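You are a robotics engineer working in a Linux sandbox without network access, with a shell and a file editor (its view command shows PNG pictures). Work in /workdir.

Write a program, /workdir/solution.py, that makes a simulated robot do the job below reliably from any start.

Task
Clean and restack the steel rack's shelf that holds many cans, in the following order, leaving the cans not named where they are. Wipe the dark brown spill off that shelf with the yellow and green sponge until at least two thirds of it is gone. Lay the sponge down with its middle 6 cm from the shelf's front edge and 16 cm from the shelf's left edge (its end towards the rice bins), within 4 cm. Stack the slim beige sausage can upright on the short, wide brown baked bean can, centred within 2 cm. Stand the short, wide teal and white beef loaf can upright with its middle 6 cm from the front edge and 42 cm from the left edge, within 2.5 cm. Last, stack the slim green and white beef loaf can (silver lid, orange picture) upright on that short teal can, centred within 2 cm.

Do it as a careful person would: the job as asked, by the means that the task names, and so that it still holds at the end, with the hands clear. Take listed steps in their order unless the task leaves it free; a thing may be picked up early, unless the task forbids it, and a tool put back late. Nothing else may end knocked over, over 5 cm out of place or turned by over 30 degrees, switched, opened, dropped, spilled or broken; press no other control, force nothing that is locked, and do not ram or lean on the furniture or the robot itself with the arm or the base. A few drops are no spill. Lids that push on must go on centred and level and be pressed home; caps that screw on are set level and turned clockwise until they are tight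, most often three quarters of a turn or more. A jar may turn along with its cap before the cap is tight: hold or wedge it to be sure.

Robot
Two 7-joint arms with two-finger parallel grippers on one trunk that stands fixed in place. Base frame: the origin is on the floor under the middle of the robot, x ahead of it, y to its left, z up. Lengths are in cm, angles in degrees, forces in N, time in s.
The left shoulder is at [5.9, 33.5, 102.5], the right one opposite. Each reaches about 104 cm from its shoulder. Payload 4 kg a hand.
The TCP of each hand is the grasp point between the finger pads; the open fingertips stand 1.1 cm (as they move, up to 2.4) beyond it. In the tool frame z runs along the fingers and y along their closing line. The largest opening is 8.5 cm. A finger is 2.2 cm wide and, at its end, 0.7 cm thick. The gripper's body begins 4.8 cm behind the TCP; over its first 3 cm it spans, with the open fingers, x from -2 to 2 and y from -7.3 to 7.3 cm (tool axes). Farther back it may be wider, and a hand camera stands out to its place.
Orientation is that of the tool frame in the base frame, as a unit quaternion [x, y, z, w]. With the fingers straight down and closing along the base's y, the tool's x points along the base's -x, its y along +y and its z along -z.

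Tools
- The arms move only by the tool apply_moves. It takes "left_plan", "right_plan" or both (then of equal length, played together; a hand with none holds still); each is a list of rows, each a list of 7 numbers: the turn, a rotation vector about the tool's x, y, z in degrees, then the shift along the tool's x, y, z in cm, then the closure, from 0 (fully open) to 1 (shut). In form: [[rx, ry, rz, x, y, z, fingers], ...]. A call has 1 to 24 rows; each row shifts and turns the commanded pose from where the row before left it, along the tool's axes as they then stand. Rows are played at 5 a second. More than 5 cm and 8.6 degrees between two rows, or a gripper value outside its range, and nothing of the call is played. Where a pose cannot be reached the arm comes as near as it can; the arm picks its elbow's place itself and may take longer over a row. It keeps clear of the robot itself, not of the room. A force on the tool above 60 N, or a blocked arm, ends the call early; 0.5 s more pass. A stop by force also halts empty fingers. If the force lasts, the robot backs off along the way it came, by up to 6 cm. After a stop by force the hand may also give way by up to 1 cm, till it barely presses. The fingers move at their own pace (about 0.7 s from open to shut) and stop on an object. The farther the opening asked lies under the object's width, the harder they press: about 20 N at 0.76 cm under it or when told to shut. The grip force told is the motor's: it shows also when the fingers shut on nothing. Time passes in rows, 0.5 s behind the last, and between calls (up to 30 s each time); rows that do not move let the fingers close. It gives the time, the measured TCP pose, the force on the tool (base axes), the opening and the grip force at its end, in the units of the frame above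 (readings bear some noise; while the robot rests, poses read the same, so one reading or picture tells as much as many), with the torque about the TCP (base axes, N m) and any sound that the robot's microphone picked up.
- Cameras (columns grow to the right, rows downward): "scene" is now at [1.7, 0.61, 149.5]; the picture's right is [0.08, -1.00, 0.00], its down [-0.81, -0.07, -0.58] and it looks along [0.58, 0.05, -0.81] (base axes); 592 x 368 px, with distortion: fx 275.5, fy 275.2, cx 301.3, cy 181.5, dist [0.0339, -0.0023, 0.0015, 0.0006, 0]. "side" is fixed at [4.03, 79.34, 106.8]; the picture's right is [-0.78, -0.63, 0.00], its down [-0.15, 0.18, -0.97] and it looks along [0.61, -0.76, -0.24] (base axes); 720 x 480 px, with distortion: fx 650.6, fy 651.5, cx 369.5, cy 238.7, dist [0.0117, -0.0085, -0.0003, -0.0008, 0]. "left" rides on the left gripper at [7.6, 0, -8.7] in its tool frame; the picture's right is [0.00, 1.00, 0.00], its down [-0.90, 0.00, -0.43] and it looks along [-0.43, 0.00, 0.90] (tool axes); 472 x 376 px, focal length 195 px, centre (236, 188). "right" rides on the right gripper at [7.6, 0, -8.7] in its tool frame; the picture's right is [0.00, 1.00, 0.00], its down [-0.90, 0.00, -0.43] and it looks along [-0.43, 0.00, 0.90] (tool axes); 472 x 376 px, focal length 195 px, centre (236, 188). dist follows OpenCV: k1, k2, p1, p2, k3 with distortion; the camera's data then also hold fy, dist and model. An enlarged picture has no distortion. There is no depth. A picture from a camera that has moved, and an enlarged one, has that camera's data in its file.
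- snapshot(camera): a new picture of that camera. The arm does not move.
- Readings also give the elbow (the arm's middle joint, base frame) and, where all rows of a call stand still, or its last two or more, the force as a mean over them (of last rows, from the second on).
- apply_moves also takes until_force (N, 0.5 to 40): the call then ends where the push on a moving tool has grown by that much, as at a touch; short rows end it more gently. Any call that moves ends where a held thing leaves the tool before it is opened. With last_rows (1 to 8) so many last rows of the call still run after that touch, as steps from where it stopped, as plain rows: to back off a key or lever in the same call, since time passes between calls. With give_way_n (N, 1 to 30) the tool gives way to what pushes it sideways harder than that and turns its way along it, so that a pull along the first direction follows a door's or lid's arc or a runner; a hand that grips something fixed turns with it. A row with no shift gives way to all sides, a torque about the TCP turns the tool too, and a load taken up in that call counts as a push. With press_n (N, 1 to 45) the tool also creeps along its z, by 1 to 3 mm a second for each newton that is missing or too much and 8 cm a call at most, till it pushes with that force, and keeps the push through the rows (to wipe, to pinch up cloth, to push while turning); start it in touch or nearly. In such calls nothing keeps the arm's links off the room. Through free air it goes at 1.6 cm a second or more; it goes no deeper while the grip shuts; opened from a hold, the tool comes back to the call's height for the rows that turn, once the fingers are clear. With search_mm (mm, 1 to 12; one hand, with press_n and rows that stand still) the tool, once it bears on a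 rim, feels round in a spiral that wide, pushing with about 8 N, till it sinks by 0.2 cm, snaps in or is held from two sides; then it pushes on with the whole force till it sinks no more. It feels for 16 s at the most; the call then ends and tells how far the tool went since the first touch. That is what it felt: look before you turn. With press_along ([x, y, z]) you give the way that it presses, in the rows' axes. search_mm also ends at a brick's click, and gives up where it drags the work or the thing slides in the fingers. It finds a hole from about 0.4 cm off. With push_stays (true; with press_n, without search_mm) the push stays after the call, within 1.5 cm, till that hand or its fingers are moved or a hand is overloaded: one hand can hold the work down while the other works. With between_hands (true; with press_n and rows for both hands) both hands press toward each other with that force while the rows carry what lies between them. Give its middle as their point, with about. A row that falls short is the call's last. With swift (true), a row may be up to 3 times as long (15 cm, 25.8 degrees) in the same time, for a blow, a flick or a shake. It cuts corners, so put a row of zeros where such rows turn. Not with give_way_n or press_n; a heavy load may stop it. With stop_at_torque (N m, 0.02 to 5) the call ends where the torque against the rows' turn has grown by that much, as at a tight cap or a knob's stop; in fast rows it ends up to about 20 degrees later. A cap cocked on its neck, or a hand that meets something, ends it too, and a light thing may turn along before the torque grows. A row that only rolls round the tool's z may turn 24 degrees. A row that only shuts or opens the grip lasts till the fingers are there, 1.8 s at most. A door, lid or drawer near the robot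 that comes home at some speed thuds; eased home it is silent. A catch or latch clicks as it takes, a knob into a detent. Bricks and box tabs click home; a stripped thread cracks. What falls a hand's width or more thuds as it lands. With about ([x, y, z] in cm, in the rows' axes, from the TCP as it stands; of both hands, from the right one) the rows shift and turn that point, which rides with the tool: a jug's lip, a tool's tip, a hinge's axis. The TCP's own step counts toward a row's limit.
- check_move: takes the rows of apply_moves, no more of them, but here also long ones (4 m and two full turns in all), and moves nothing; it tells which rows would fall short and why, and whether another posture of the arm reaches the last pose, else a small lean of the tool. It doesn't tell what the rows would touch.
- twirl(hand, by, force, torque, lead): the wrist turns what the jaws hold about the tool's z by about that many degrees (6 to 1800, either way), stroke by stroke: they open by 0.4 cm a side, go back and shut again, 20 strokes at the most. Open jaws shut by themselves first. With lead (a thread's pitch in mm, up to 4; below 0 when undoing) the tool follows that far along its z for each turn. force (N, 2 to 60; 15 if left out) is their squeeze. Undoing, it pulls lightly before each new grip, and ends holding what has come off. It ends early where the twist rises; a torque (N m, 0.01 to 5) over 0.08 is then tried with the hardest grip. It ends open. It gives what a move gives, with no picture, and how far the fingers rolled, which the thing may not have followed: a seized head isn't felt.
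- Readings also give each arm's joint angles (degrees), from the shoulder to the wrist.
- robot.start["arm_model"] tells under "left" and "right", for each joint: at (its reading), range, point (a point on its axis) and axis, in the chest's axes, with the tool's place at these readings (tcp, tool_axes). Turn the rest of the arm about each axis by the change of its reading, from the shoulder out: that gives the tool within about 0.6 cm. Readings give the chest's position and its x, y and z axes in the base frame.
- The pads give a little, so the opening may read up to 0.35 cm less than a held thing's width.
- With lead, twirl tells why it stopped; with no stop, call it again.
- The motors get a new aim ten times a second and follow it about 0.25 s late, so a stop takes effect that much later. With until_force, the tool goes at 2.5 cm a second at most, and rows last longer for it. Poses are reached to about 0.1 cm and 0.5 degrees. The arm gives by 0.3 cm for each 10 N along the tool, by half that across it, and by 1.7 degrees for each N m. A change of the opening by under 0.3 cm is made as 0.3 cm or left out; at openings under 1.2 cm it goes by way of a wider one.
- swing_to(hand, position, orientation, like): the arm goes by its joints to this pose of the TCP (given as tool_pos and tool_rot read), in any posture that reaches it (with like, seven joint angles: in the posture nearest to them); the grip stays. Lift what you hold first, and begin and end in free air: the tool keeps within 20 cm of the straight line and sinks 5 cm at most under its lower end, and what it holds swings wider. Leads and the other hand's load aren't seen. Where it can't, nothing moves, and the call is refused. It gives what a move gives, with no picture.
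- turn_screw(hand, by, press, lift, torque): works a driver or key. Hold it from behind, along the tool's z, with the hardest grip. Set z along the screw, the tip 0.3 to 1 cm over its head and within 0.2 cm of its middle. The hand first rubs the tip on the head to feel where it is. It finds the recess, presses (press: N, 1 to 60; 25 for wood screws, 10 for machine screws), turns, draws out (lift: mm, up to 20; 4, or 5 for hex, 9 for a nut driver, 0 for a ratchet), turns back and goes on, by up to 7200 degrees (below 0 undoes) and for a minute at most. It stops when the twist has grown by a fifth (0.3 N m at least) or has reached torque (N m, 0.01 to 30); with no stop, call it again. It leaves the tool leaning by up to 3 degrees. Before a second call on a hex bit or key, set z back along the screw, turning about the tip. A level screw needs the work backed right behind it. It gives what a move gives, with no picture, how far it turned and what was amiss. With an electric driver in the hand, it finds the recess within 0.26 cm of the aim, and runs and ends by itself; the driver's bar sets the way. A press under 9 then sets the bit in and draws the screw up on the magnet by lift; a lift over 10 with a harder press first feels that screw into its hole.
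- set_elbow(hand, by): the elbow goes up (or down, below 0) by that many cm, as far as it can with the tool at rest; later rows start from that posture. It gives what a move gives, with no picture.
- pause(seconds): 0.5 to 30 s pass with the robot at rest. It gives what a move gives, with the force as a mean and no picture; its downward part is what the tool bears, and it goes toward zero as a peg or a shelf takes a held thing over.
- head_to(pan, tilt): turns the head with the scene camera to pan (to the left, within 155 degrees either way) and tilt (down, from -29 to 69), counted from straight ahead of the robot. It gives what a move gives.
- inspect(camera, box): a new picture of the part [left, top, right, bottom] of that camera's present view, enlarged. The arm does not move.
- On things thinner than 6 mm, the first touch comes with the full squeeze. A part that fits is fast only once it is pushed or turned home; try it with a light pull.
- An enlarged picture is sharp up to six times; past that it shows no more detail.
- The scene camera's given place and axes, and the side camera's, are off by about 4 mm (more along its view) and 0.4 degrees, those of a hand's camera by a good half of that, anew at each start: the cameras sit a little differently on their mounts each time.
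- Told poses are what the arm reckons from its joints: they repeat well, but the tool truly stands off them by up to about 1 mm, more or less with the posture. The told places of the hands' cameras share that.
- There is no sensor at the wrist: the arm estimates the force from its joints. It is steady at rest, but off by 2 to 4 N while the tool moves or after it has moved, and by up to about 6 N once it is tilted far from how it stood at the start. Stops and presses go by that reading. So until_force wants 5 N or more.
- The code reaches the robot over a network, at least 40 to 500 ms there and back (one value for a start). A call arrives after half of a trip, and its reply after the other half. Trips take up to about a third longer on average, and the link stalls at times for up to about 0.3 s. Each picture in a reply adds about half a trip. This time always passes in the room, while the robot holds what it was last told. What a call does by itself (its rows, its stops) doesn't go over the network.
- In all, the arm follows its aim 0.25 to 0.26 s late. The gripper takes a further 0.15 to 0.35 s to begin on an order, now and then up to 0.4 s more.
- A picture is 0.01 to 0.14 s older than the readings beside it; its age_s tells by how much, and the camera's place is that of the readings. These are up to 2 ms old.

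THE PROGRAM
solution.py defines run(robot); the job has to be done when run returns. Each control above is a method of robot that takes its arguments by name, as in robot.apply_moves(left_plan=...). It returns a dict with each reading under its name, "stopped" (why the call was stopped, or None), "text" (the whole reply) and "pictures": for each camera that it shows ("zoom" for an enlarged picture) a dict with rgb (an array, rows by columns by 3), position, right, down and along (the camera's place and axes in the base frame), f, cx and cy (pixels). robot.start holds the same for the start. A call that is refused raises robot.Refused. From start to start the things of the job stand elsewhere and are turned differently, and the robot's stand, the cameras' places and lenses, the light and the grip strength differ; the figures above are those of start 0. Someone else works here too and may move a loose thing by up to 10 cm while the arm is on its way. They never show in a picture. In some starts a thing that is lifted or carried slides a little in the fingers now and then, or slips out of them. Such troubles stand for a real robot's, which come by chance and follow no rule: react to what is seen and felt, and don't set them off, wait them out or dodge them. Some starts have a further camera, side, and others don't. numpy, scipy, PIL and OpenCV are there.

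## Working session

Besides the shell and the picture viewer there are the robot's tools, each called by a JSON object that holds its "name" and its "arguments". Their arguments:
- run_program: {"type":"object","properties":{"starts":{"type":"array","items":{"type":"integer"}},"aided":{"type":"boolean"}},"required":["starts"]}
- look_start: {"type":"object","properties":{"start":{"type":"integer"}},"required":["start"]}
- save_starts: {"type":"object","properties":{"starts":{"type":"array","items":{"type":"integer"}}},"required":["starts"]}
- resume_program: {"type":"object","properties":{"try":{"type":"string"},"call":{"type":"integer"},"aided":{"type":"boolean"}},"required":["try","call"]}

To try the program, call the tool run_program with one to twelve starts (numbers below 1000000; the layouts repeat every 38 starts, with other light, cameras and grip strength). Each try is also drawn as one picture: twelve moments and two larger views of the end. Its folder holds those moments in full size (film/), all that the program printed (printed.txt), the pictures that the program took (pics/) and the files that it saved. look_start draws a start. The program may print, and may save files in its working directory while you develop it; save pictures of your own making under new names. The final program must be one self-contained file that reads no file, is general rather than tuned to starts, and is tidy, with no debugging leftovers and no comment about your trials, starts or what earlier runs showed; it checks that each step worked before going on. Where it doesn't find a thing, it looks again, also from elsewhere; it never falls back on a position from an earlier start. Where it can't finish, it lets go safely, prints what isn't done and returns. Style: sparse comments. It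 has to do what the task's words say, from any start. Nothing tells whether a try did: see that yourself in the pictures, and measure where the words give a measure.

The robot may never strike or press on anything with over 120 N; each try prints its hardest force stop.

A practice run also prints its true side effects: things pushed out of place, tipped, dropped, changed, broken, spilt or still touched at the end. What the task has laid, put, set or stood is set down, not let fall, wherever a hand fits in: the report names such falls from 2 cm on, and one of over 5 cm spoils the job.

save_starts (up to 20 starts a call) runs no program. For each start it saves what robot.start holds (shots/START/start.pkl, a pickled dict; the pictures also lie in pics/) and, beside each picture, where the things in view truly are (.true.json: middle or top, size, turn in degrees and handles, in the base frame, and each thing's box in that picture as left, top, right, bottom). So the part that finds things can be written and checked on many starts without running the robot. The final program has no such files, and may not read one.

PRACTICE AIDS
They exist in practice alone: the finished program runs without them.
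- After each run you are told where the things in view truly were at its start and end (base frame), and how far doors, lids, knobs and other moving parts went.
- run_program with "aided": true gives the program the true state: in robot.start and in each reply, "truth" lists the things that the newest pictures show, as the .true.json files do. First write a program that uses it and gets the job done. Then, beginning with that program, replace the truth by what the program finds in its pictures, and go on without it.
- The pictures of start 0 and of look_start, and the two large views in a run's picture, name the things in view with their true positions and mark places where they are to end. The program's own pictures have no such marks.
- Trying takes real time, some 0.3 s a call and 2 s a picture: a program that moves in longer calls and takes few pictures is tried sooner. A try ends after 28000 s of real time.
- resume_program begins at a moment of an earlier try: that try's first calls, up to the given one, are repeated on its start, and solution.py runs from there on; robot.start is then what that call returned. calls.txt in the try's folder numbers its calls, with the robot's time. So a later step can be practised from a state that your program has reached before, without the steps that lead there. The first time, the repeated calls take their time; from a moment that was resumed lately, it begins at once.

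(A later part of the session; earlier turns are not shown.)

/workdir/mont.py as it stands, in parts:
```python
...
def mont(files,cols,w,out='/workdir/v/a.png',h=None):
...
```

```bash
cd /workdir && cat src/p40_arm.py
```

```text
class Pose(namedtuple("Pose", "p R")):
    """A place of the TCP and the tool's axes, as columns."""

    @staticmethod
    def aimed(position, heading, pitch):
        """Fingers along the heading and pitched down, camera on top."""
        ahead, dip = level(heading), np.radians(pitch)
        z = ahead * np.cos(dip) - UP * np.sin(dip)
        x = ahead * np.sin(dip) + UP * np.cos(dip)
        return Pose(np.array(position, float), np.column_stack([x, level(heading - 90), z]))

    @staticmethod
    def from_wrist(wrist, heading, pitch):
        pose = Pose.aimed(wrist, heading, pitch)
        return pose.shifted(HAND_LENGTH * pose.R[:, 2])

    @property
    def heading(self):
        return float(np.degrees(np.arctan2(self.R[0, 1], -self.R[1, 1])))

    @property
    def pitch(self):
        return float(np.degrees(np.arctan2(-self.R[2, 2], self.R[2, 0])))

    @property
    def wrist(self):
        return self.p - HAND_LENGTH * self.R[:, 2]

    def shifted(self, shift):
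        return Pose(self.p + shift, self.R)

    def turned(self, rotation, about):
        return Pose(about + rotation @ (self.p - about), rotation @ self.R)

    def backed(self, back, lift=0.0):
        return self.shifted(lift * UP - back * level(self.heading))

    def place(self, points):
        return self.p + np.asarray(points) @ self.R.T

    def place_balls(self, balls):
        return np.column_stack([self.place(balls[:, :3]), balls[:, 3]])

    def near(self, other, distance, angle):
        return all(np.less(self.gap(other), (distance, angle)))

    def gap(self, other):
        cosine = (np.trace(self.R.T @ other.R) - 1) / 2
        return np.linalg.norm(other.p - self.p), np.degrees(np.arccos(np.clip(cosine, -1, 1)))

    def towards(self, other, shares):
        twist = Rotation.from_matrix(self.R.T @ other.R).as_rotvec()
        turns = Rotation.from_rotvec(np.outer(shares, twist)).as_matrix()
        return [Pose(self.p + share * (other.p - self.p), self.R @ turn) for share, turn in zip(shares, turns)]


def sweep(waypoints, step, turn):
    """Poses along the waypoints, without the first."""
    poses = []
    for a, b in zip(waypoints, waypoints[1:]):
        distance, angle = a.gap(b)
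        count = int(max(distance / step, angle / turn)) + 1
        poses += a.towards(b, np.arange(1, count + 1) / count)
    return poses


FULL_OPENING = 8.5
HAND_LENGTH = 31.0
# Within these angles the wrist stays bent upwards and does not flip.
EASY_JOINTS = np.array([(-100, 5, -100, 14, -130, -113, -100), (120, 110, 100, 141, 130, 25, 100)])
JOINT_STEP, WRIST_MARGIN = 9.0, 14.0
FOLDED_JOINTS = np.array([0.0, 12, 0, 126, 0, 42, 0])


def wrist_margin(joints):
    """How far the wrist is from the posture in which it locks: straight, with its hinge turned sideways."""
    return np.hypot(joints[5], (abs(joints[4]) - 90) / 2)


def fingertip(opening):
    return float(np.interp(opening, (0, 3.4, 5.9, 7.25, 8.5), (2.4, 2.25, 1.85, 1.5, 1.1)))


def hand_balls(opening):
    """The hand as rows of (x, y, z, radius) in the tool frame."""
    tip, half = fingertip(opening), opening / 2
    balls = [(0, 0, z, 4.0) for z in (-13, -15.5, -18, -21, -24)]
    balls += [(0, 0, -28, 5.2), (0, 0, -HAND_LENGTH, 5.2), (0, 0, -6.9, 2.1), (5.6, 0, -15.2, 1.9)]
    for side in (-1, 1):
        balls += [(x, side * (half + 0.65), tip - z, 0.65) for x in (-0.55, 0.55) for z in (0.55, 1.5, 2.4, 3.3)]
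        balls += [(0, side * y, z, 1.35) for y, z in np.linspace((half + 1.85, tip - 5), (5.4, -8.7), 4)]
        balls += [(x, side * y, z, 0.8) for x in (-1.2, 1.2) for y, z in ((1, -5.6), (half / 2 + 1, tip - 6.4))]
        balls += [(-4.4, side * 0.8, z, 1.45) for z in (-9.1, -11.3)]
        balls += [(0, side * (half + 1.3), tip - 4.6, 1.3), (0, side * 2.3, -8, 2.1), (side * 2.6, 0, -10.8, 1.3),
                  (8.1, side, -10.1, 2.2), (5.6, side * 3, -15.2, 1.9)]
    return np.array(balls, float)


# Straight edges of one half of the open gripper as its camera sees them: both ends, in the tool frame.
GRIPPER_EDGES = np.array([
    (-1.16, -4.33, 1.04, -1.17, -4.30, -2.50), (0.94, -4.14, 0.84, -0.96, -4.29, 1.14),
    (0.91, -5.42, -0.56, 0.94, -5.40, -2.42), (1.81, -3.07, -4.75, 1.80, -2.04, -5.96),
    (1.89, -3.81, -5.63, 1.89, -3.26, -6.29), (1.22, -7.26, -4.75, 1.23, -7.33, -4.15),
    (-0.86, -5.98, -4.19, -0.83, -5.83, -5.17), (0.97, -6.41, -3.52, 0.98, -5.82, -3.31),
    (1.28, -1.45, -4.96, 1.27, -0.74, -4.98), (1.22, -0.68, -4.97, 1.23, -0.08, -5.13)]).reshape(-1, 2, 3)


def mount_error(view, pose):
    """How far a hand camera sits from its told place, in its own axes, going by the open gripper in its picture."""
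    ends = pose.place(np.vstack([GRIPPER_EDGES, GRIPPER_EDGES * (1, -1, 1)]))
    points, tangents = np.linspace(ends[:, 0], ends[:, 1], 8), unit(ends[:, 1] - ends[:, 0])

    def score(rows, blur=0):
        match, shown = view.edges(points - (rows @ view.axes)[:, None, None], tangents, blur)
        return match.sum((1, 2)) / (shown.sum((1, 2)) + 10)

    rows = np.array(list(itertools.product(np.arange(-1.4, 1.41, 0.2), repeat=3)))
    error, match = climb(score, rows[np.argmax(score(rows, 2.0))], (0.1, 0.1, 0.1), 5)
    return error * (match > 0.5)


class Stopped(Failed):
    """A move ended before its goal."""


class Arm:
    """One arm: its kinematics, its latest readings and its moves."""

    def __init__(self, robot, side):
        self.robot, self.side, self.reply = robot, side, robot.start
        self.sign = 1 if side == "left" else -1
        self.asked_opening = FULL_OPENING
        self.held = self.held_from = None
        model = robot.start["arm_model"][side]
        chest, axes = np.array(robot.start["chest position"]), np.array(robot.start["chest axes"])
        self.zero, self.limits = np.array(model["at"]), np.array(model["range"])
        self.pivots = np.array(model["point"]) @ axes + chest
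        self.axles = unit(np.array(model["axis"]) @ axes)
        self.rest = Pose(np.array(model["tcp"]) @ axes + chest, (np.array(model["tool_axes"]) @ axes).T)
        self.shoulder = self.pivots[1]
        camera = View(robot.start["pictures"][side])
        self.lens, self.lens_axes = (camera.eye - self.pose.p) @ self.pose.R, camera.axes @ self.pose.R
        self.mount_error = mount_error(camera, self.pose)

    def picture(self):
        pic = self.robot.snapshot(camera=self.side)["pictures"][self.side]
        return dict(pic, position=pic["position"] + self.mount_error @ (pic["right"], pic["down"], pic["along"]))

    def reading(self, name):
        return np.array(self.reply[f"{self.side}_{name}"], float)

    @property
    def pose(self):
        return Pose(self.reading("tool_pos"), Rotation.from_quat(self.reading("tool_rot")).as_matrix())

    @property
    def joints(self):
        return self.reading("joint angles")

    @property
    def opening(self):
        return float(self.reading("opening"))

    @property
    def cargo(self):
        return self.held and self.held.carried(self.held_from, self.pose)

    def hold(self, thing):
        self.held, self.held_from = thing, self.pose

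    def bearing(self, point):
        return float(np.degrees(np.arctan2(*(point - self.shoulder)[1::-1])))

    def forward(self, joints):
        turns = Rotation.from_rotvec(self.axles * np.radians(joints - self.zero)[:, None]).as_matrix()
        rotation, shift, pivots, axles = np.eye(3), np.zeros(3), [], []
        for turn, pivot, axle in zip(turns, self.pivots, self.axles):
            pivots.append(rotation @ pivot + shift)
            axles.append(rotation @ axle)
            rotation = rotation @ turn
            shift = pivots[-1] - rotation @ pivot
        return Pose(rotation @ self.rest.p + shift, rotation @ self.rest.R), np.array(pivots), np.array(axles)

    def follow(self, joints, poses, swivels=None):
        """Last joint angles and link balls of the least motion through the poses; None if out of reach.

        With swivels, the third joint is held at those angles instead."""
        links, joints = [], joints.copy()
        low = np.minimum(np.maximum(self.limits[:, 0] + 1.5, EASY_JOINTS[0]), joints - 0.5)
        high = np.maximum(np.minimum(self.limits[:, 1] - 1.5, EASY_JOINTS[1]), joints + 0.5)
        least_margin = min(WRIST_MARGIN, wrist_margin(joints) - 2)
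        now, pivots, axles = self.forward(joints)
        for index, pose in enumerate(poses):
            if swivels is not None:
                joints[2] = swivels[index]
                now, pivots, axles = self.forward(joints)
            for _ in range(7):
                spin = pose.R @ now.R.T
                error = np.r_[pose.p - now.p, 15 * (spin - spin.T)[(2, 0, 1), (1, 2, 0)]]
                if error @ error < 0.02:
                    break
                jacobian = np.vstack([np.cross(axles, now.p - pivots).T, 30 * axles.T])
                jacobian[:, 2] *= swivels is None
                joints += np.degrees(jacobian.T @ np.linalg.solve(jacobian @ jacobian.T + np.eye(6), error))
                now, pivots, axles = self.forward(joints)
            else:
                return None
            if (joints < low).any() or (joints > high).any() or wrist_margin(joints) < least_margin:
                return None
            links.append(self.link_balls(pivots))
        return joints, np.vstack(links)

    @staticmethod
    def link_balls(pivots):
        centres = np.vstack([np.linspace(pivots[5], pivots[3], 8), np.linspace(pivots[3], pivots[1], 8)[1:4]])
        return np.column_stack([centres, np.linspace(4.8, 6.2, len(centres))])

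    def balls(self):
        """The arm as it stands, in the base frame."""
        return np.vstack([self.pose.place_balls(hand_balls(self.opening)),
                          self.link_balls(self.forward(self.joints)[1])])

    def play(self, rows, **options):
        closure = float(np.clip(1 - self.asked_opening / FULL_OPENING, 0, 1))
        rows = [[*map(float, row), closure] for row in rows]
        for first in range(0, len(rows), 24):
            self.reply = self.robot.apply_moves(**{f"{self.side}_plan": rows[first:first + 24]}, **options)
            if self.reply["stopped"]:
                break
        return self.reply["stopped"]

    def rows(self, waypoints, speed):
        """Rows along the waypoints; where a joint would have to turn fast they are shorter, or the elbow swings."""
        poses, joints = waypoints[:1], self.joints
        for pose in sweep(waypoints, speed / 5, np.clip(speed / 2, 3, 8)):
            before, joints = joints, (self.follow(joints, [pose]) or [joints])[0]
            count = int(np.abs(joints - before).max() / JOINT_STEP) + 1
            poses += poses[-1].towards(pose, np.arange(1, count + 1) / count)
        return [[*Rotation.from_matrix(a.R.T @ b.R).as_rotvec(degrees=True), *(a.R.T @ (b.p - a.p))]
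                for a, b in zip(poses, poses[1:])]

    def move(self, *waypoints, speed=15.0, within=0.6, **options):
        """Go through the waypoints at that many cm a second and make sure of arriving."""
        for _ in range(3):
            stopped = self.play(self.rows([self.pose, *waypoints], speed), **options)
            if stopped:
                raise Stopped(stopped)
            waypoints, speed = waypoints[-1:], min(speed, 5.0)
            distance, angle = self.pose.gap(waypoints[0])
            if distance < within and angle < 2.5:
                return
            if distance > 2.5:
                break
        if distance > 0.8 or angle > 4:
            raise Stopped(f"the {self.side} arm fell {distance:.1f} cm short")

    def swing(self, joints):
        pose = self.forward(joints)[0]
        self.reply = self.robot.swing_to(hand=self.side, position=pose.p.tolist(), like=joints.tolist(),
                                         orientation=Rotation.from_matrix(pose.R).as_quat().tolist())
        if self.reply["stopped"]:
            raise Stopped(self.reply["stopped"])

    def raise_elbow(self, joints):
        rise = self.forward(joints)[1][3, 2] - self.forward(self.joints)[1][3, 2]
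        if rise > 0.5:
            self.reply = self.robot.set_elbow(hand=self.side, by=float(2 * rise))

    def touch_down(self, distance):
        """Sink until the held thing is borne, about that far down; an early touch has to be felt twice."""
        height = self.pose.p[2] - distance
        for force in (6.0, 7.0, 7.0):
            before = self.pose.p[2]
            if not self.play(self.rows([self.pose, self.pose.shifted((height - 1.2 - before) * UP)], 1.0),
                             until_force=force):
                return False
            if self.pose.p[2] < height + 0.4 or (force > 6 and before - self.pose.p[2] < 0.6):
                break
        return self.grips(self.held)

    def grips(self, thing):
        if isinstance(thing, Block):
            return self.opening > 3 and self.reading("grip_force") > 2
        return abs(self.opening - 2 * thing.radius) < 0.7

    def set_opening(self, opening):
        self.asked_opening = opening
        self.play([[0] * 6] * 2)

    def wait(self, seconds=0.5):
        self.reply = self.robot.pause(seconds=seconds)
```

```bash
cd /workdir && cat t_tight2.py t_tight.py mock.py t_plan.py; cat build.sh src/x_log.py src/x_fault.py
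```

```text
from t_tight import *
C={32:[3216],0:[0,15,23],5:[504,509,515,519,525,533],7:[708,716,729,731,734],19:[1907,1919,1927,1934,1937],11:[1104,1113,1122,1131,1133]}
for s in map(int,sys.argv[1:]):
    m=setup(s)
    for seed in C[s]:
        t,gaps=case(m,seed); arms=sorted(m.arms,key=lambda a:-a.sign*t.middle[1]); t0=time.time(); L=m.shelf.local(t.middle)[:2]
        p=next(filter(None,(plan_nudge(m,a,t) for a in arms)),None); o=['%.0fs'%(time.time()-t0)]
        if p:
            o.append('push %.0f/%.0f (%.1f,%.1f)'%(p.moves[0].heading,p.moves[0].pitch,*(m.shelf.local(p.shifted.middle)[:2]-L))); t.middle=p.shifted.middle
            p=next(filter(None,(plan_can(m,a,t,m.free_spots(t.foot,t.foot)) for a in arms)),None)
            o.append('%.0f/%.0f/%.1f o%.1f'%(p.moves[-1].heading,p.moves[-1].pitch,t.top[2]-p.moves[-1].p[2],p.opening) if p else 'NO GRASP')
        print('%d:%s(%.0f,%.0f)g%.1f/%.1f'%(seed,t.name[:2],*L,*gaps[:2]),*o,flush=True)
from t_plan import *
def setup(s):
    R=Mock(s,globals()); top=[t for t in things(s) if t['name']=='rack can shelf'][0]['top']; m=MJ(R); sh=Shelf(top[0]-15,top[1]+46)
    m.T=(sh,*all_things(s,sh,None)); m.ev=[]; import t_plan; t_plan.m=m; m.look_round(); m.look_over(); m.sponge=Block(sh.point(5.4,16,1.6),0); return m
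def case(m,seed,mingap=0.5,maxgap=2.6):
    rng=np.random.default_rng(seed); sh=m.shelf; m.cans=[replace(c) for c in m.T[1]]
    name=(SAUSAGE,TEAL,GREEN)[seed%3]; t=m.known(name); p=t.middle.copy()
    if name!=SAUSAGE: m.known(SAUSAGE).middle=m.known(BEANS).top+4.4*UP
    if name==GREEN: m.known(TEAL).middle=sh.point(6,42,3.9)
    while True:
        t.middle=p+rng.uniform(5,10)*level(rng.uniform(0,360)); L=sh.local(t.outline())
        gaps=sorted(o.distance(t.middle-2.5*UP)-t.radius for o in m.things(t))
        if L[:,0].min()>0 and L[:,0].max()<30 and L[:,1].max()<89 and gaps[0]>mingap: return t,gaps
if __name__=='__main__':
  for s in map(int,sys.argv[1:]):
    m=setup(s); n=0; bad=[]; t0=time.time()
    for seed in range(s*100,s*100+45):
        t,gaps=case(m,seed); n+=1
        if gaps[0]>3: continue
        arms=sorted(m.arms,key=lambda a:-a.sign*t.middle[1])
        if not any(plan_can(m,a,t,m.free_spots(t.foot,t.foot)) for a in arms): bad.append('%d:%s(%.0f,%.0f)g%.1f/%.1f'%(seed,t.name[:2],*m.shelf.local(t.middle)[:2],*gaps[:2]))
    print(s,'F',int(m.shelf.corner[0]+.2),len(bad),'of',n,'%.0fs'%(time.time()-t0),*bad,flush=True)
"""kinematic stand-in for the robot"""
import pickle,numpy as np
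from truthlib import things
class Mock:
    class Refused(Exception): pass
    def __init__(s,seed,G):
        s.G=G; s.start=pickle.load(open(f'/workdir/shots/{seed}/start.pkl','rb')); s.start['truth']=things(seed)
        s.state={k:v for k,v in s.start.items() if k!='pictures'}; s.arms={k:G['Arm'](s,k) for k in('left','right')}; s.calls=0; s.hook=None; s.log=[]
    def apply_moves(s,left_plan=None,right_plan=None,**kw):
        G=s.G; Rotation=G['Rotation']; s.calls+=1; s.state['stopped']=None
        for side,plan in (('left',left_plan),('right',right_plan)):
            if not plan: continue
            assert len(plan)<=24
            a=s.arms[side]; a.reply=s.state; pose=a.pose; q=a.joints
            for row in plan:
                assert np.linalg.norm(row[3:6])<=5 and (np.linalg.norm(row[:3])<=8.6 or (np.linalg.norm(row[:2])<1e-6 and abs(row[2])<=24)),row
                pose=G['Pose'](pose.p+pose.R@row[3:6],pose.R@Rotation.from_rotvec(row[:3],degrees=True).as_matrix())
                for _ in range(8):
                    now,P,X=a.forward(q); e=np.r_[pose.p-now.p,30*Rotation.from_matrix(pose.R@now.R.T).as_rotvec()]
                    if e@e<1e-4: break
                    J=np.vstack([np.cross(X,now.p-P).T,30*X.T]); q=np.clip(q+np.degrees(J.T@np.linalg.solve(J@J.T+np.eye(6),e)),*a.limits.T)
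                now=a.forward(q)[0]
                s.state.update({side+'_tool_pos':now.p,side+'_tool_rot':Rotation.from_matrix(now.R).as_quat(),side+'_joint angles':q,side+'_opening':8.5*(1-row[6])})
                s.state['time']+=0.2
                if s.hook and s.hook(side,now,row,kw): break
            s.log.append((side,q))
        s.state['time']+=0.8
        return dict(s.state)
    def pause(s,seconds): s.state['time']+=seconds; return dict(s.state)
    def head_to(s,**k): return dict(s.state)
    def put(s,side,q):
        now=s.arms[side].forward(q)[0]
        s.state.update({side+'_tool_pos':now.p,side+'_tool_rot':s.G['Rotation'].from_matrix(now.R).as_quat(),side+'_joint angles':q,'stopped':None}); s.state['time']+=2; s.calls+=1
        return dict(s.state)
    def swing_to(s,hand,position,orientation,like): return s.put(hand,np.array(like))
    def set_elbow(s,hand,by):
        a=s.arms[hand]; a.reply=s.state; q=a.joints; z=a.forward(q)[1][3,2]; pose=a.pose
        for q3 in np.linspace(q[2],0,30)[1:]:
            f=a.follow(q,[pose],[q3])
            if f is None: break
            q=f[0]
            if a.forward(q)[1][3,2]>z+by-0.2: break
        return s.put(hand,q)
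import sys,time,glob,traceback
from mock import *
for f in sorted(glob.glob('src/p[0-7]*.py'))+['src/x_survey.py']: exec(compile(open(f).read(),f,'exec'))
np.set_printoptions(precision=0,suppress=True,linewidth=200)
NM={'sau':SAUSAGE,'bak':BEANS,'fam':TEAL,'sma':GREEN}
def all_things(s,sh,rng):
    cans,sp=true_things(things(s)); cans=[replace(c,name=NM[c.name[:3]]) for c in cans if c.name[:3] in NM]
    for n,d,l in ((SAUSAGE,11.2,69.8),(TEAL,14.5,76.7),(GREEN,16,30),(BEANS,16,57)):
        if n not in [c.name for c in cans]: cans.append(Can(sh.point(d,l,CAN_SIZES[n][1]/2),*CAN_SIZES[n],name=n))
    for d,l in ((17.3,41.4),(23.4,35),(22.9,19.1),(24.1,46),(16.7,6.5),(23.6,73.2),(23.3,10.9)): cans.append(Can(sh.point(d,l,4.4),2.7,8.8))
    cans.append(Can(sh.point(24.2,86.7,2.9),2.8,5.8)); note=''
    if rng:
        t=(cans[:4]+[sp])[rng.integers(5)]; p=t.middle.copy()
        for _ in range(200):
            t.middle=p+rng.uniform(4,10)*level(rng.uniform(0,360)); L=sh.local(t.outline())
            if L[:,0].min()>0.3 and L[:,0].max()<29 and L[:,1].min()>3.5 and L[:,1].max()<88.5 and min(o.distance(t.outline()).min() for o in cans+[sp] if o is not t)>1.5 and t.distance(sh.point(6,42,2))>4.5: break
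        else: t.middle=p
        note=f'{t.name[:5]}{sh.local(t.middle)[:2]}'
    return cans,sp,note
class MJ(Job):
    def locate_shelf(s): s.shelf=s.T[0]
    def hand_view(s,arm,**k): return namedtuple('V','eye')(arm.pose.place(arm.lens))
    def head_view(s): return None
    def take_stock(s,v): s.cans,s.sponge=(s.cans,s.sponge) if s.cans else s.T[1:3]; s.ev.append(f'v{len(v)}')
    def look_round(s): s.survey(); s.spill=s.stained=np.linalg.norm(s.shelf.grid(.25)-s.shelf.point(6,42),axis=-1)<3.5
    def glance(s,a): return []
    def check_cargo(s,a): pass
    def cargo_view(s,a): return None
    def make_room(s,p): s.ev.append('ROOM'); super().make_room(p)
    def release(s,a,t,w): s.ev.append('>%.0f,%.0f'%tuple(s.shelf.local(t.middle)[:2])); super().release(a,t,w)
    def park(s,a): s.ev.append('P'+a.side[0]); super().park(a)
    def reach(s,n,mp):
        r=super().reach(n,mp); p=r[2]; g=p.moves[-1]
        s.ev.append(f'{n[:2]}{r[0].side[0].upper()}{g.heading:.0f}/{g.pitch:.0f}'+(f'<{p.moves[1].heading:.0f},{apart(p.moves[1].p,p.moves[2].p):.0f}' if p.opening<4 else '' if p.opening>8 else 'n')); return r
Failed.__init__=lambda s,t:(Exception.__init__(s,t),m.ev.append('!'+str(t).replace('no free way','')[:28]))[0]
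refine_shelf=lambda v,s:s
confirm=lambda v,c:True
stains=lambda v,sh,t:(np.zeros(sh.grid(.25).shape[:2],bool),True)
Arm.grips=lambda s,t:True
def td(s,d): s.move(s.pose.shifted(-d*UP)); return True
Arm.touch_down=td
if __name__=='__main__':
  for s in map(int,sys.argv[1:]):
    R=Mock(s%38,globals()); top=[t for t in things(s%38) if t['name']=='rack can shelf'][0]['top']; m=MJ(R); sh=Shelf(top[0]-15,top[1]+46)
    m.T=(sh,*all_things(s%38,sh,np.random.default_rng(s) if s>37 else None)); m.ev=[]; t=time.time(); m.ATTEMPTS=4
    try:
        m.work()
        res='ok'
    except Failed as e: res='FAIL '+str(e)
    print(s,int(sh.corner[0]+.1),m.T[3],res,' '.join(m.ev),'%.0fs %.0fs'%(time.time()-t,R.state['time']),flush=True)

cd /workdir/src; cat p[0-7]*.py x_log.py x_run2.py > ../solution.py
import builtins, pickle, time, traceback
_log = open('log.txt', 'w')
def print(*a): builtins.print(*a, file=_log, flush=True)
CALLS = []
class Spy:
    def __init__(s, robot): s._r = robot; s.start = robot.start; s.Refused = robot.Refused; s.n = 0; s.last = None
    def __getattr__(s, name):
        f = getattr(s._r, name)
        def call(**kw):
            t = time.time(); r = f(**kw); s.n += 1; s.last = r
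            side = kw.get('hand') or ('left' if 'left_plan' in kw else 'right' if 'right_plan' in kw else None)
            CALLS.append((name, kw, {k: v for k, v in r.items() if k not in ('pictures',)}))
            if side and name != 'check_move':
                P = Pose(np.array(r[side+'_tool_pos']), Rotation.from_quat(r[side+'_tool_rot']).as_matrix())
                extra = {k: v for k, v in r.items() if not k.startswith(('left', 'right', 'chest', 'head')) and k not in ('stopped', 'text', 'time', 'truth', 'pictures')}
                print('  #%d %.0fs(%.0f)' % (s.n, r['time'], time.time()-t), name[:5], side[0], len(kw.get(side+'_plan', [])), P.p.round(1), round(P.heading), round(P.pitch), 'q', np.round(r[side+'_joint angles']).astype(int).tolist(), 'F', r[side+'_wrist_force'], r[side+'_opening'], r[side+'_grip_force'], (r['stopped'] or '')[:110], extra or '')
            return r
        return call
_put = Dev.put
def _fput(s, arm, spots):
    F = round(s.shelf.corner[0] / 5) * 5
    if arm.held.name == SAUSAGE and spots()[0][2] > 75:
        if F == 55: raise Blocked('dev block', spots()[0])
        if not getattr(s, 'fault', 0):
            s.fault = 1; dist = {60: 2.2, 65: 4.5, 70: 3.0}[F]
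            landing = plan_landing(s, arm, arm.joints, arm.pose, arm.cargo, spots())
            s.make_way(arm, [*landing.carry, landing.down, landing.away], landing.spot)
            poses = sweep([arm.pose, *landing.carry], .3, 4)
            short = list(itertools.takewhile(lambda pose: apart(pose.p, landing.spot) > dist, poses))
            arm.move(*short[::-1][::5][::-1], speed=9)
            arm.set_opening(6.2); arm.wait(1); arm.set_opening(8.5)
    return _put(s, arm, spots)
Dev.put = _fput
Dev.ATTEMPTS = 3
```

```bash
cd /workdir && cat src/p30_cans.py src/p35_sponge.py
```

```text
SLIM, WIDE, FLAT = (2.7, 8.8), (3.45, 7.65), (2.8, 5.8)
CAN_SIZES = {SAUSAGE: SLIM, GREEN: SLIM, BEANS: (3.4, 7.5), TEAL: (3.5, 7.8)}
CAN_MATCH, KNOWN_CAN_MATCH, HELD_MATCH, SPONGE_MATCH = 0.42, 0.33, 0.65, 0.6
LIKENESS = {SAUSAGE: 0.15, GREEN: 0.06, BEANS: 0.25, TEAL: 0.12}


def can_edges(view, middles, axes, size, blur):
    """Sum of the edge matches along the outlines of cans, and the count of outline points that show."""
    radius, height = size
    middles, axes = middles[:, None], np.broadcast_to(axes, middles.shape)[:, None]
    to_eye = view.eye - middles
    rise = (to_eye * axes).sum(-1, keepdims=True)
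    flat = to_eye - rise * axes
    front, cosine = unit(flat), np.minimum(radius / (np.linalg.norm(flat, axis=-1, keepdims=True) + 1e-6), 1)
    side = np.cross(axes, front)
    end = np.where(rise >= 0, 1, -1) * axes * (height / 2 - 0.08)
    parts = []
    for centre, angles in ((middles + end, np.arange(-171, 180, 18)), (middles - end, np.linspace(-68, 68, 9))):
        cos, sin = np.cos(np.radians(angles))[:, None], np.sin(np.radians(angles))[:, None]
        facing = (cos > cosine) | (np.abs(rise) > height / 2)
        parts.append((centre + (radius - 0.06) * (cos * front + sin * side), cos * side - sin * front, facing))
    for sign in (-1, 1):
        flank = (radius - 0.13) * (cosine * front + sign * np.sqrt(1 - cosine ** 2) * side)
        points = middles + flank + axes * height * np.linspace(-0.4, 0.4, 6)[:, None]
        parts.append((points, np.broadcast_to(axes, points.shape), np.ones((*points.shape[:2], 1), bool)))
    points, tangents, facing = (np.concatenate(part, 1) for part in zip(*parts))
    match, shown = view.edges(points, tangents, blur)
    return (np.maximum(match, -0.15) * facing[..., 0]).sum(1), (shown & facing[..., 0]).sum(1)


def can_match(views, middles, size, axes=UP, blur=0):
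    sums, counts = np.sum([can_edges(view, middles, axes, size, blur) for view in views], 0)
    return sums / np.maximum(counts + 3, 24)


def share_seen(view, can, farthest=58):
    near = np.linalg.norm(view.eye - can.middle) < farthest
    return near * can_edges(view, can.middle[None], can.axis, can.size, 0)[1][0] / 41


def seen_twice(views, can):
    return sum(share_seen(view, can) > 0.35 for view in views) >= 2


def label_points(view, can):
    """Points on the side of a can that faces the camera, in rows from its foot to its top."""
    side = unit(np.cross(can.axis, view.eye - can.middle))
    angles = np.radians(np.linspace(-58, 58, 19))[:, None]
    ring = can.radius * (np.cos(angles) * np.cross(side, can.axis) + np.sin(angles) * side)
    return can.middle + ring + can.axis * can.height * np.linspace(-0.42, 0.42, 15)[:, None, None]


def bare_share(views, can):
    """How much of the lower part of a supposed can is just bare shelf."""
    bare = count = 0
    for view in views:
        points = label_points(view, can)[:5]
        hue, saturation, value = view.colours(points)
        shown = view.sees(points)
        bare += (shown & between(hue, 12, 48) & between(saturation, 0.1, 0.36) & between(value, 0.6, 1.45)).sum()
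        count += shown.sum()
    return bare / (count + 10)


def rate_can(views, can):
    can.match = can_match(views, can.middle[None], can.size, can.axis)[0] - 0.4 * max(bare_share(views, can) - 0.5, 0)
    return can


def fit_standing(views, middle, size, step=0.4):
    def score(rows):
        return can_match(views, np.column_stack([rows, np.full(len(rows), middle[2])]), size)

    return rate_can(views, Can(np.array([*climb(score, middle[:2], (step, step), 3)[0], middle[2]]), *size))


def refit_standing(views, can):
    nudges = np.arange(-1.2, 1.21, 0.15)
    middles = can.middle + np.dstack(np.meshgrid(nudges, nudges, 0)).reshape(-1, 3)
    return fit_standing(views, middles[np.argmax(can_match(views, middles, can.size, blur=0.8))], can.size, 0.1)


def standing_candidates(views, feet, size, count):
    """The best fits of a can of that size on a grid of foot points."""
    middles = feet + UP * size[1] / 2
    scores = can_match(views, middles.reshape(-1, 3), size, blur=1.5).reshape(feet.shape[:2]).astype(np.float32)
    peaks = (scores >= cv2.dilate(scores, np.ones((3, 3)))) & (scores > 0.1)
    return [fit_standing(views, middle, size) for middle in middles[peaks][np.argsort(-scores[peaks])[:count]]]


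def confirm(views, can, least=KNOWN_CAN_MATCH):
    """Tell whether a can is where it is thought to be, and note its place.

    A stacked can shares edges with the lid under it, so its label has to show as well."""
    fit = refit_standing(views, can)
    if can.stacked:
        for view in views:
            read_label(view, fit)
    if fit.match < least or (fit.label["points"] > 100 and likeness(fit, can.name) < 0.04):
        return False
    can.note(fit.middle, views)
    return True


def track_cans(views, shelf, known):
    """The cans after a look from several places: those that show, and known ones whose places are hidden."""
    def hide(cans):
        for view in views:
            view.hide_behind(cans)

    found = []
    for can in known:
        hide([other for other in known if other is not can])
        if not seen_twice(views, can) or confirm(views, can, KNOWN_CAN_MATCH if can.name else CAN_MATCH):
            found.append(can)
    hide(found)
    candidates = [can for size, count in ((SLIM, 45), (WIDE, 20), (FLAT, 10))
                  for can in standing_candidates(views, shelf.grid(0.6)[:, :-2], size, count)]
    while True:
        candidates = [rate_can(views, can) for can in candidates
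                      if seen_twice(views, can) and not any(map(can.overlaps, found))]
        best = max(candidates, key=lambda can: can.match, default=None)
        if best is None or best.match < CAN_MATCH:
            return found
        best.note(refit_standing(views, best).middle, views)
        found.append(best)
        hide(found)


def find_stacked(views, name, base):
    """The named can on top of the base, or None."""
    nudges = np.dstack(np.meshgrid(np.arange(-3, 3.1, 0.6), np.arange(-3, 3.1, 0.6), 0))
    for can in standing_candidates(views, base.top + nudges, CAN_SIZES[name], 1):
        for view in views:
            read_label(view, can)
        if seen_twice(views, can) and can.match > CAN_MATCH and likeness(can, name) > LIKENESS[name] + 0.04:
            return replace(can, name=name)
    return None


def read_label(view, can):
    """Add to the can's counts of label points that speak for each name."""
    points = label_points(view, can)
    hue, saturation, value = view.colours(points)
    shown = view.sees(points)
    green = between(hue, 65, 150) & (saturation > 0.3)
    orange = between(hue, 5, 28) & (saturation > 0.55) & (value > 1)
    black_foot = (value < 0.6) & ~(green & (saturation > 0.45)) & (np.arange(len(points)) < 5)[:, None]
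    votes = {SAUSAGE: between(hue, 26, 50) & between(saturation, 0.3, 0.65) & (value > 1),
             GREEN: 1.0 * green + 0.5 * orange - 2.0 * black_foot,
             BEANS: between(hue, 10, 45) & (saturation > 0.45),
             TEAL: between(hue, 120, 200) & (saturation > 0.15),
             "points": shown}
    can.label.update({name: float((vote * shown).sum()) for name, vote in votes.items()})


def likeness(can, name):
    return can.label[name] / (can.label["points"] + 20) * (abs(can.height - CAN_SIZES[name][1]) < 0.5)


def skin(view, can):
    """Points spread over the lid and the near side of a can, as far as they show."""
    side = unit(np.cross(can.axis, view.eye - can.middle))
    count = np.arange(700)[:, None]

    def ring(angles):
        return can.radius * (np.cos(np.radians(angles)) * np.cross(side, can.axis) + np.sin(np.radians(angles)) * side)

    share, scatter = count / len(count), count * 0.618 % 1
    points = np.vstack([can.top - 0.1 * can.axis + ring(360 * scatter) * np.sqrt(share),
                        can.top - share * can.height * can.axis + 0.96 * ring(120 * scatter - 60)])
    return points[view.sees(points)]


Grasp = namedtuple("Grasp", "can pose view")


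def fit_held(grasp, pose, view):
    """Where a held can is now: since the grasp it may have slid along the pads or swung between them."""
    can, across = grasp.can.carried(grasp.pose, pose), pose.R[:, 1]
    ways = np.array([can.axis, np.cross(can.axis, across), across])
    marks = skin(grasp.view, grasp.can)
    offsets = (marks - grasp.can.top) @ grasp.pose.R @ pose.R.T

    def placed(rows):
        return can.top + rows[:, :3] @ ways, Rotation.from_rotvec(np.radians(rows[:, 3:]) * across).as_matrix()

    def score(rows, blur=1.0, every=1):
        tops, turns = placed(rows)
        points, axes = tops[:, None] + offsets[::every] @ turns.transpose(0, 2, 1), turns @ can.axis
        shown = view.sees(points)
        then, now = grasp.view.texture(marks[::every], blur) * shown, view.texture(points, blur) * shown
        return ((then * now).sum(1) / np.sqrt((then * then).sum(1) * (now * now).sum(1) + 100)
                + can_match([view], tops - axes * can.height / 2, can.size, axes, blur)
                - np.linalg.norm(rows * (0.01, 0.03, 0, 0.004), axis=1))

    rows = np.array(list(itertools.product(np.arange(-5, 1.1, 0.25), np.arange(-2, 2.1, 0.25), [0], range(-24, 25, 8))))
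    fits = [climb(score, rows[i], (0.12, 0.12, 0.1, 3), 3) for i in np.argsort(-score(rows, 2.0, 3))[:4]]
    row, match = max(fits, key=lambda fit: fit[1])
    tops, turns = placed(row[None])
    axis = turns[0] @ can.axis
    return replace(can, middle=tops[0] - axis * can.height / 2, axis=axis, match=match)


def sponge_faces():
    """Points on the sponge's top and sides, their outward directions and whether they are green."""
    half = np.array(SPONGE_SIZE) / 2
    spots = [(x, y, 1, 0, 0, 1) for x in np.linspace(-0.98, 0.98, 20) for y in np.linspace(-0.97, 0.97, 14)]
    for side, z in itertools.product((-1, 1), (-0.9, -0.6, -0.3, 0, 0.3, 0.75)):
        spots += [(x, side, z, 0, side, 0) for x in np.linspace(-0.97, 0.97, 16)]
        spots += [(side, y, z, side, 0, 0) for y in np.linspace(-0.95, 0.95, 11)]
    spots = np.array(spots)
    return spots[:, :3] * half, spots[:, 3:], spots[:, 2] > 0.5


def sponge_colours(view, points):
    hue, saturation, value = view.colours(points)
    return (between(hue, 105, 165) & (saturation > 0.13) & between(value, 0.3, 1.4),
            between(hue, 36, 62) & (saturation > 0.42) & (value > 0.5))


def sponge_match(views, rows, faces):
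    """For sponges given as (x, y, yaw): the share of their faces in view that has the right colour."""
    turns = Rotation.from_euler("z", rows[:, 2:], degrees=True).as_matrix().transpose(0, 2, 1)
    middles = np.column_stack([rows[:, :2], np.full(len(rows), SHELF_HEIGHT + SPONGE_SIZE[2] / 2)])
    points, outward = middles[:, None] + faces[0] @ turns, faces[1] @ turns
    right = count = 0
    for view in views:
        weights = np.maximum((unit(view.eye - points) * outward).sum(-1), 0) * view.sees(points)
        right += (weights * np.where(faces[2], *sponge_colours(view, points))).sum(1)
        count += weights.sum(1)
    return right / np.maximum(count + 0.01 * len(faces[0]), 0.2 * len(faces[0]))


def find_sponge(views, shelf):
    tops = shelf.grid(1.0) + UP * SPONGE_SIZE[2]
    greenness = sum(cv2.blur(1.0 * (sponge_colours(view, tops)[0] & view.sees(tops)), (5, 5)) for view in views)
    places = tops.reshape(-1, 3)[np.argsort(-greenness.ravel())[:120]]
    rows = np.array([(x, y, yaw) for x, y, _ in places for yaw in range(-90, 90, 15)])
    faces = sponge_faces()
    coarse = sponge_match(views, rows, [part[::5] for part in faces])
    fits = [climb(lambda batch: sponge_match(views, batch, faces), rows[i], (0.5, 0.5, 6), 3)
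            for i in np.argsort(-coarse)[:4]]
    (x, y, yaw), match = max(fits, key=lambda fit: fit[1])
    return Block(np.array([x, y, SHELF_HEIGHT + SPONGE_SIZE[2] / 2]), yaw), match


SPILL_CELL = 0.25


def stains(views, shelf, things):
    """The cells of the shelf's grid that look stained, and those that show at all."""
    cells = shelf.grid(SPILL_CELL)
    free = np.all([thing.distance(cells) > 0.6 for thing in things], 0)
    stained = shown = 0
    for view in views:
        hue, saturation, value = view.colours(cells)
        seen = view.sees(cells) & free
        bare = cv2.blur(1.0 * seen * np.clip(value, 0.7, 1.4), (71, 71)) / (cv2.blur(1.0 * seen, (71, 71)) + 1e-6)
        brown, glossy = (hue < 40) & (saturation > 0.42), (hue < 14) | (hue > 280)
        stained += seen & between(value / (bare + 1e-6), 0.25, 0.88) & (brown | glossy)
        shown += seen
    mask = ((stained > 0) & (2 * stained >= shown)).astype(np.uint8)
    mask = cv2.morphologyEx(cv2.medianBlur(mask, 3), cv2.MORPH_OPEN, np.ones((4, 4), np.uint8))
    return mask > 0, shown > 0


def find_spill(views, shelf, things):
    """The cells of the largest stain, or None."""
    mask = cv2.morphologyEx(stains(views, shelf, things)[0].astype(np.uint8), cv2.MORPH_CLOSE, np.ones((5, 5)))
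    count, labels, stats, _ = cv2.connectedComponentsWithStats(mask)
    areas = stats[1:, cv2.CC_STAT_AREA] * SPILL_CELL ** 2
    return labels == 1 + np.argmax(areas) if count > 1 and areas.max() > 8 else None
```

```bash
cd /workdir && cat mont.py; sed -n 1,60p runs/016_start5001/calls.txt | tr '\n' ';'; ls runs/016_start5001/film
```

```text
import sys,glob,cv2,numpy as np
def mont(files,cols,w,out='/workdir/v/a.png',h=None):
    ims=[]
    for f in files:
        im=cv2.imread(f) if isinstance(f,str) else f
        H=h or int(w*0.72); s=min(w/im.shape[1],H/im.shape[0]); im=cv2.resize(im,None,fx=s,fy=s,interpolation=cv2.INTER_AREA)
        b=np.zeros((H,w,3),'u1'); b[:im.shape[0],:im.shape[1]]=im[:H,:w]
        if isinstance(f,str): cv2.putText(b,f.split('/')[-1][:-4],(2,12),0,.45,(0,255,255),1)
        ims.append(b)
    while len(ims)%cols: ims.append(ims[0]*0)
    cv2.imwrite(out,np.vstack([np.hstack(ims[i:i+cols]) for i in range(0,len(ims),cols)]))
if __name__=='__main__':
    mont(sys.argv[3:],int(sys.argv[1]),int(sys.argv[2]))
1 1.5 s head_to;2 1.8 s snapshot;3 6.7 s apply_moves;4 11.1 s apply_moves;5 18.5 s swing_to;6 22.4 s apply_moves;7 25.7 s apply_moves;8 25.9 s snapshot;9 27.9 s apply_moves;10 28.2 s snapshot;11 30.1 s apply_moves;12 30.3 s snapshot;13 34.8 s apply_moves;14 35.8 s set_elbow;15 44.4 s swing_to;16 48.3 s apply_moves;17 50.4 s apply_moves;18 50.6 s snapshot;19 52.8 s apply_moves;20 53.0 s snapshot;21 54.8 s apply_moves;22 55.0 s snapshot;23 67.8 s apply_moves;24 70.7 s apply_moves;25 73.8 s apply_moves;26 74.1 s snapshot;27 77.8 s apply_moves;28 78.7 s apply_moves;29 84.3 s apply_moves;30 86.0 s apply_moves;31 88.8 s apply_moves;32 90.1 s set_elbow;33 90.4 s snapshot;34 92.8 s apply_moves;35 93.0 s snapshot;36 95.8 s apply_moves;37 96.9 s apply_moves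;38 99.6 s apply_moves;39 101.2 s set_elbow;40 101.4 s snapshot;41 104.1 s apply_moves;42 105.4 s apply_moves;43 110.9 s apply_moves;44 115.6 s apply_moves;45 117.0 s apply_moves;46 117.2 s snapshot;47 117.5 s snapshot;48 117.8 s snapshot;49 120.4 s apply_moves;50 120.6 s snapshot;51 123.7 s apply_moves;52 126.3 s apply_moves;53 126.5 s snapshot;54 127.6 s apply_moves;55 128.9 s apply_moves;56 130.7 s apply_moves;57 132.6 s apply_moves;58 132.8 s snapshot;59 136.2 s apply_moves;60 139.3 s apply_moves;00_0s.png
01_18s.png
02_35s.png
03_68s.png
04_90s.png
05_101s.png
06_118s.png
07_136s.png
08_160s.png
09_191s.png
10_212s.png
11_241s.png
```

```bash
cd /workdir && cat > t_wipe.py <<'E'
import sys,glob,cv2
from mont import mont
ims=[]
for d in sys.argv[2:]:
    P=sorted(glob.glob(d+'/pics/*.png'))
    k=[i for i,p in enumerate(P) if p.endswith('scene.png')][-1]
    for p in (P[k-3],P[k-2]):
        im=cv2.imread(p)[:280]; cv2.putText(im,d.split('start')[-1]+' '+p.split('/')[-1][:3],(4,24),0,.8,(0,255,255),2); ims.append(im)
mont(ims,6,300,sys.argv[1],178)
E
python t_wipe.py v/wipe16.png runs/016_*
```

```text
(no output)
```

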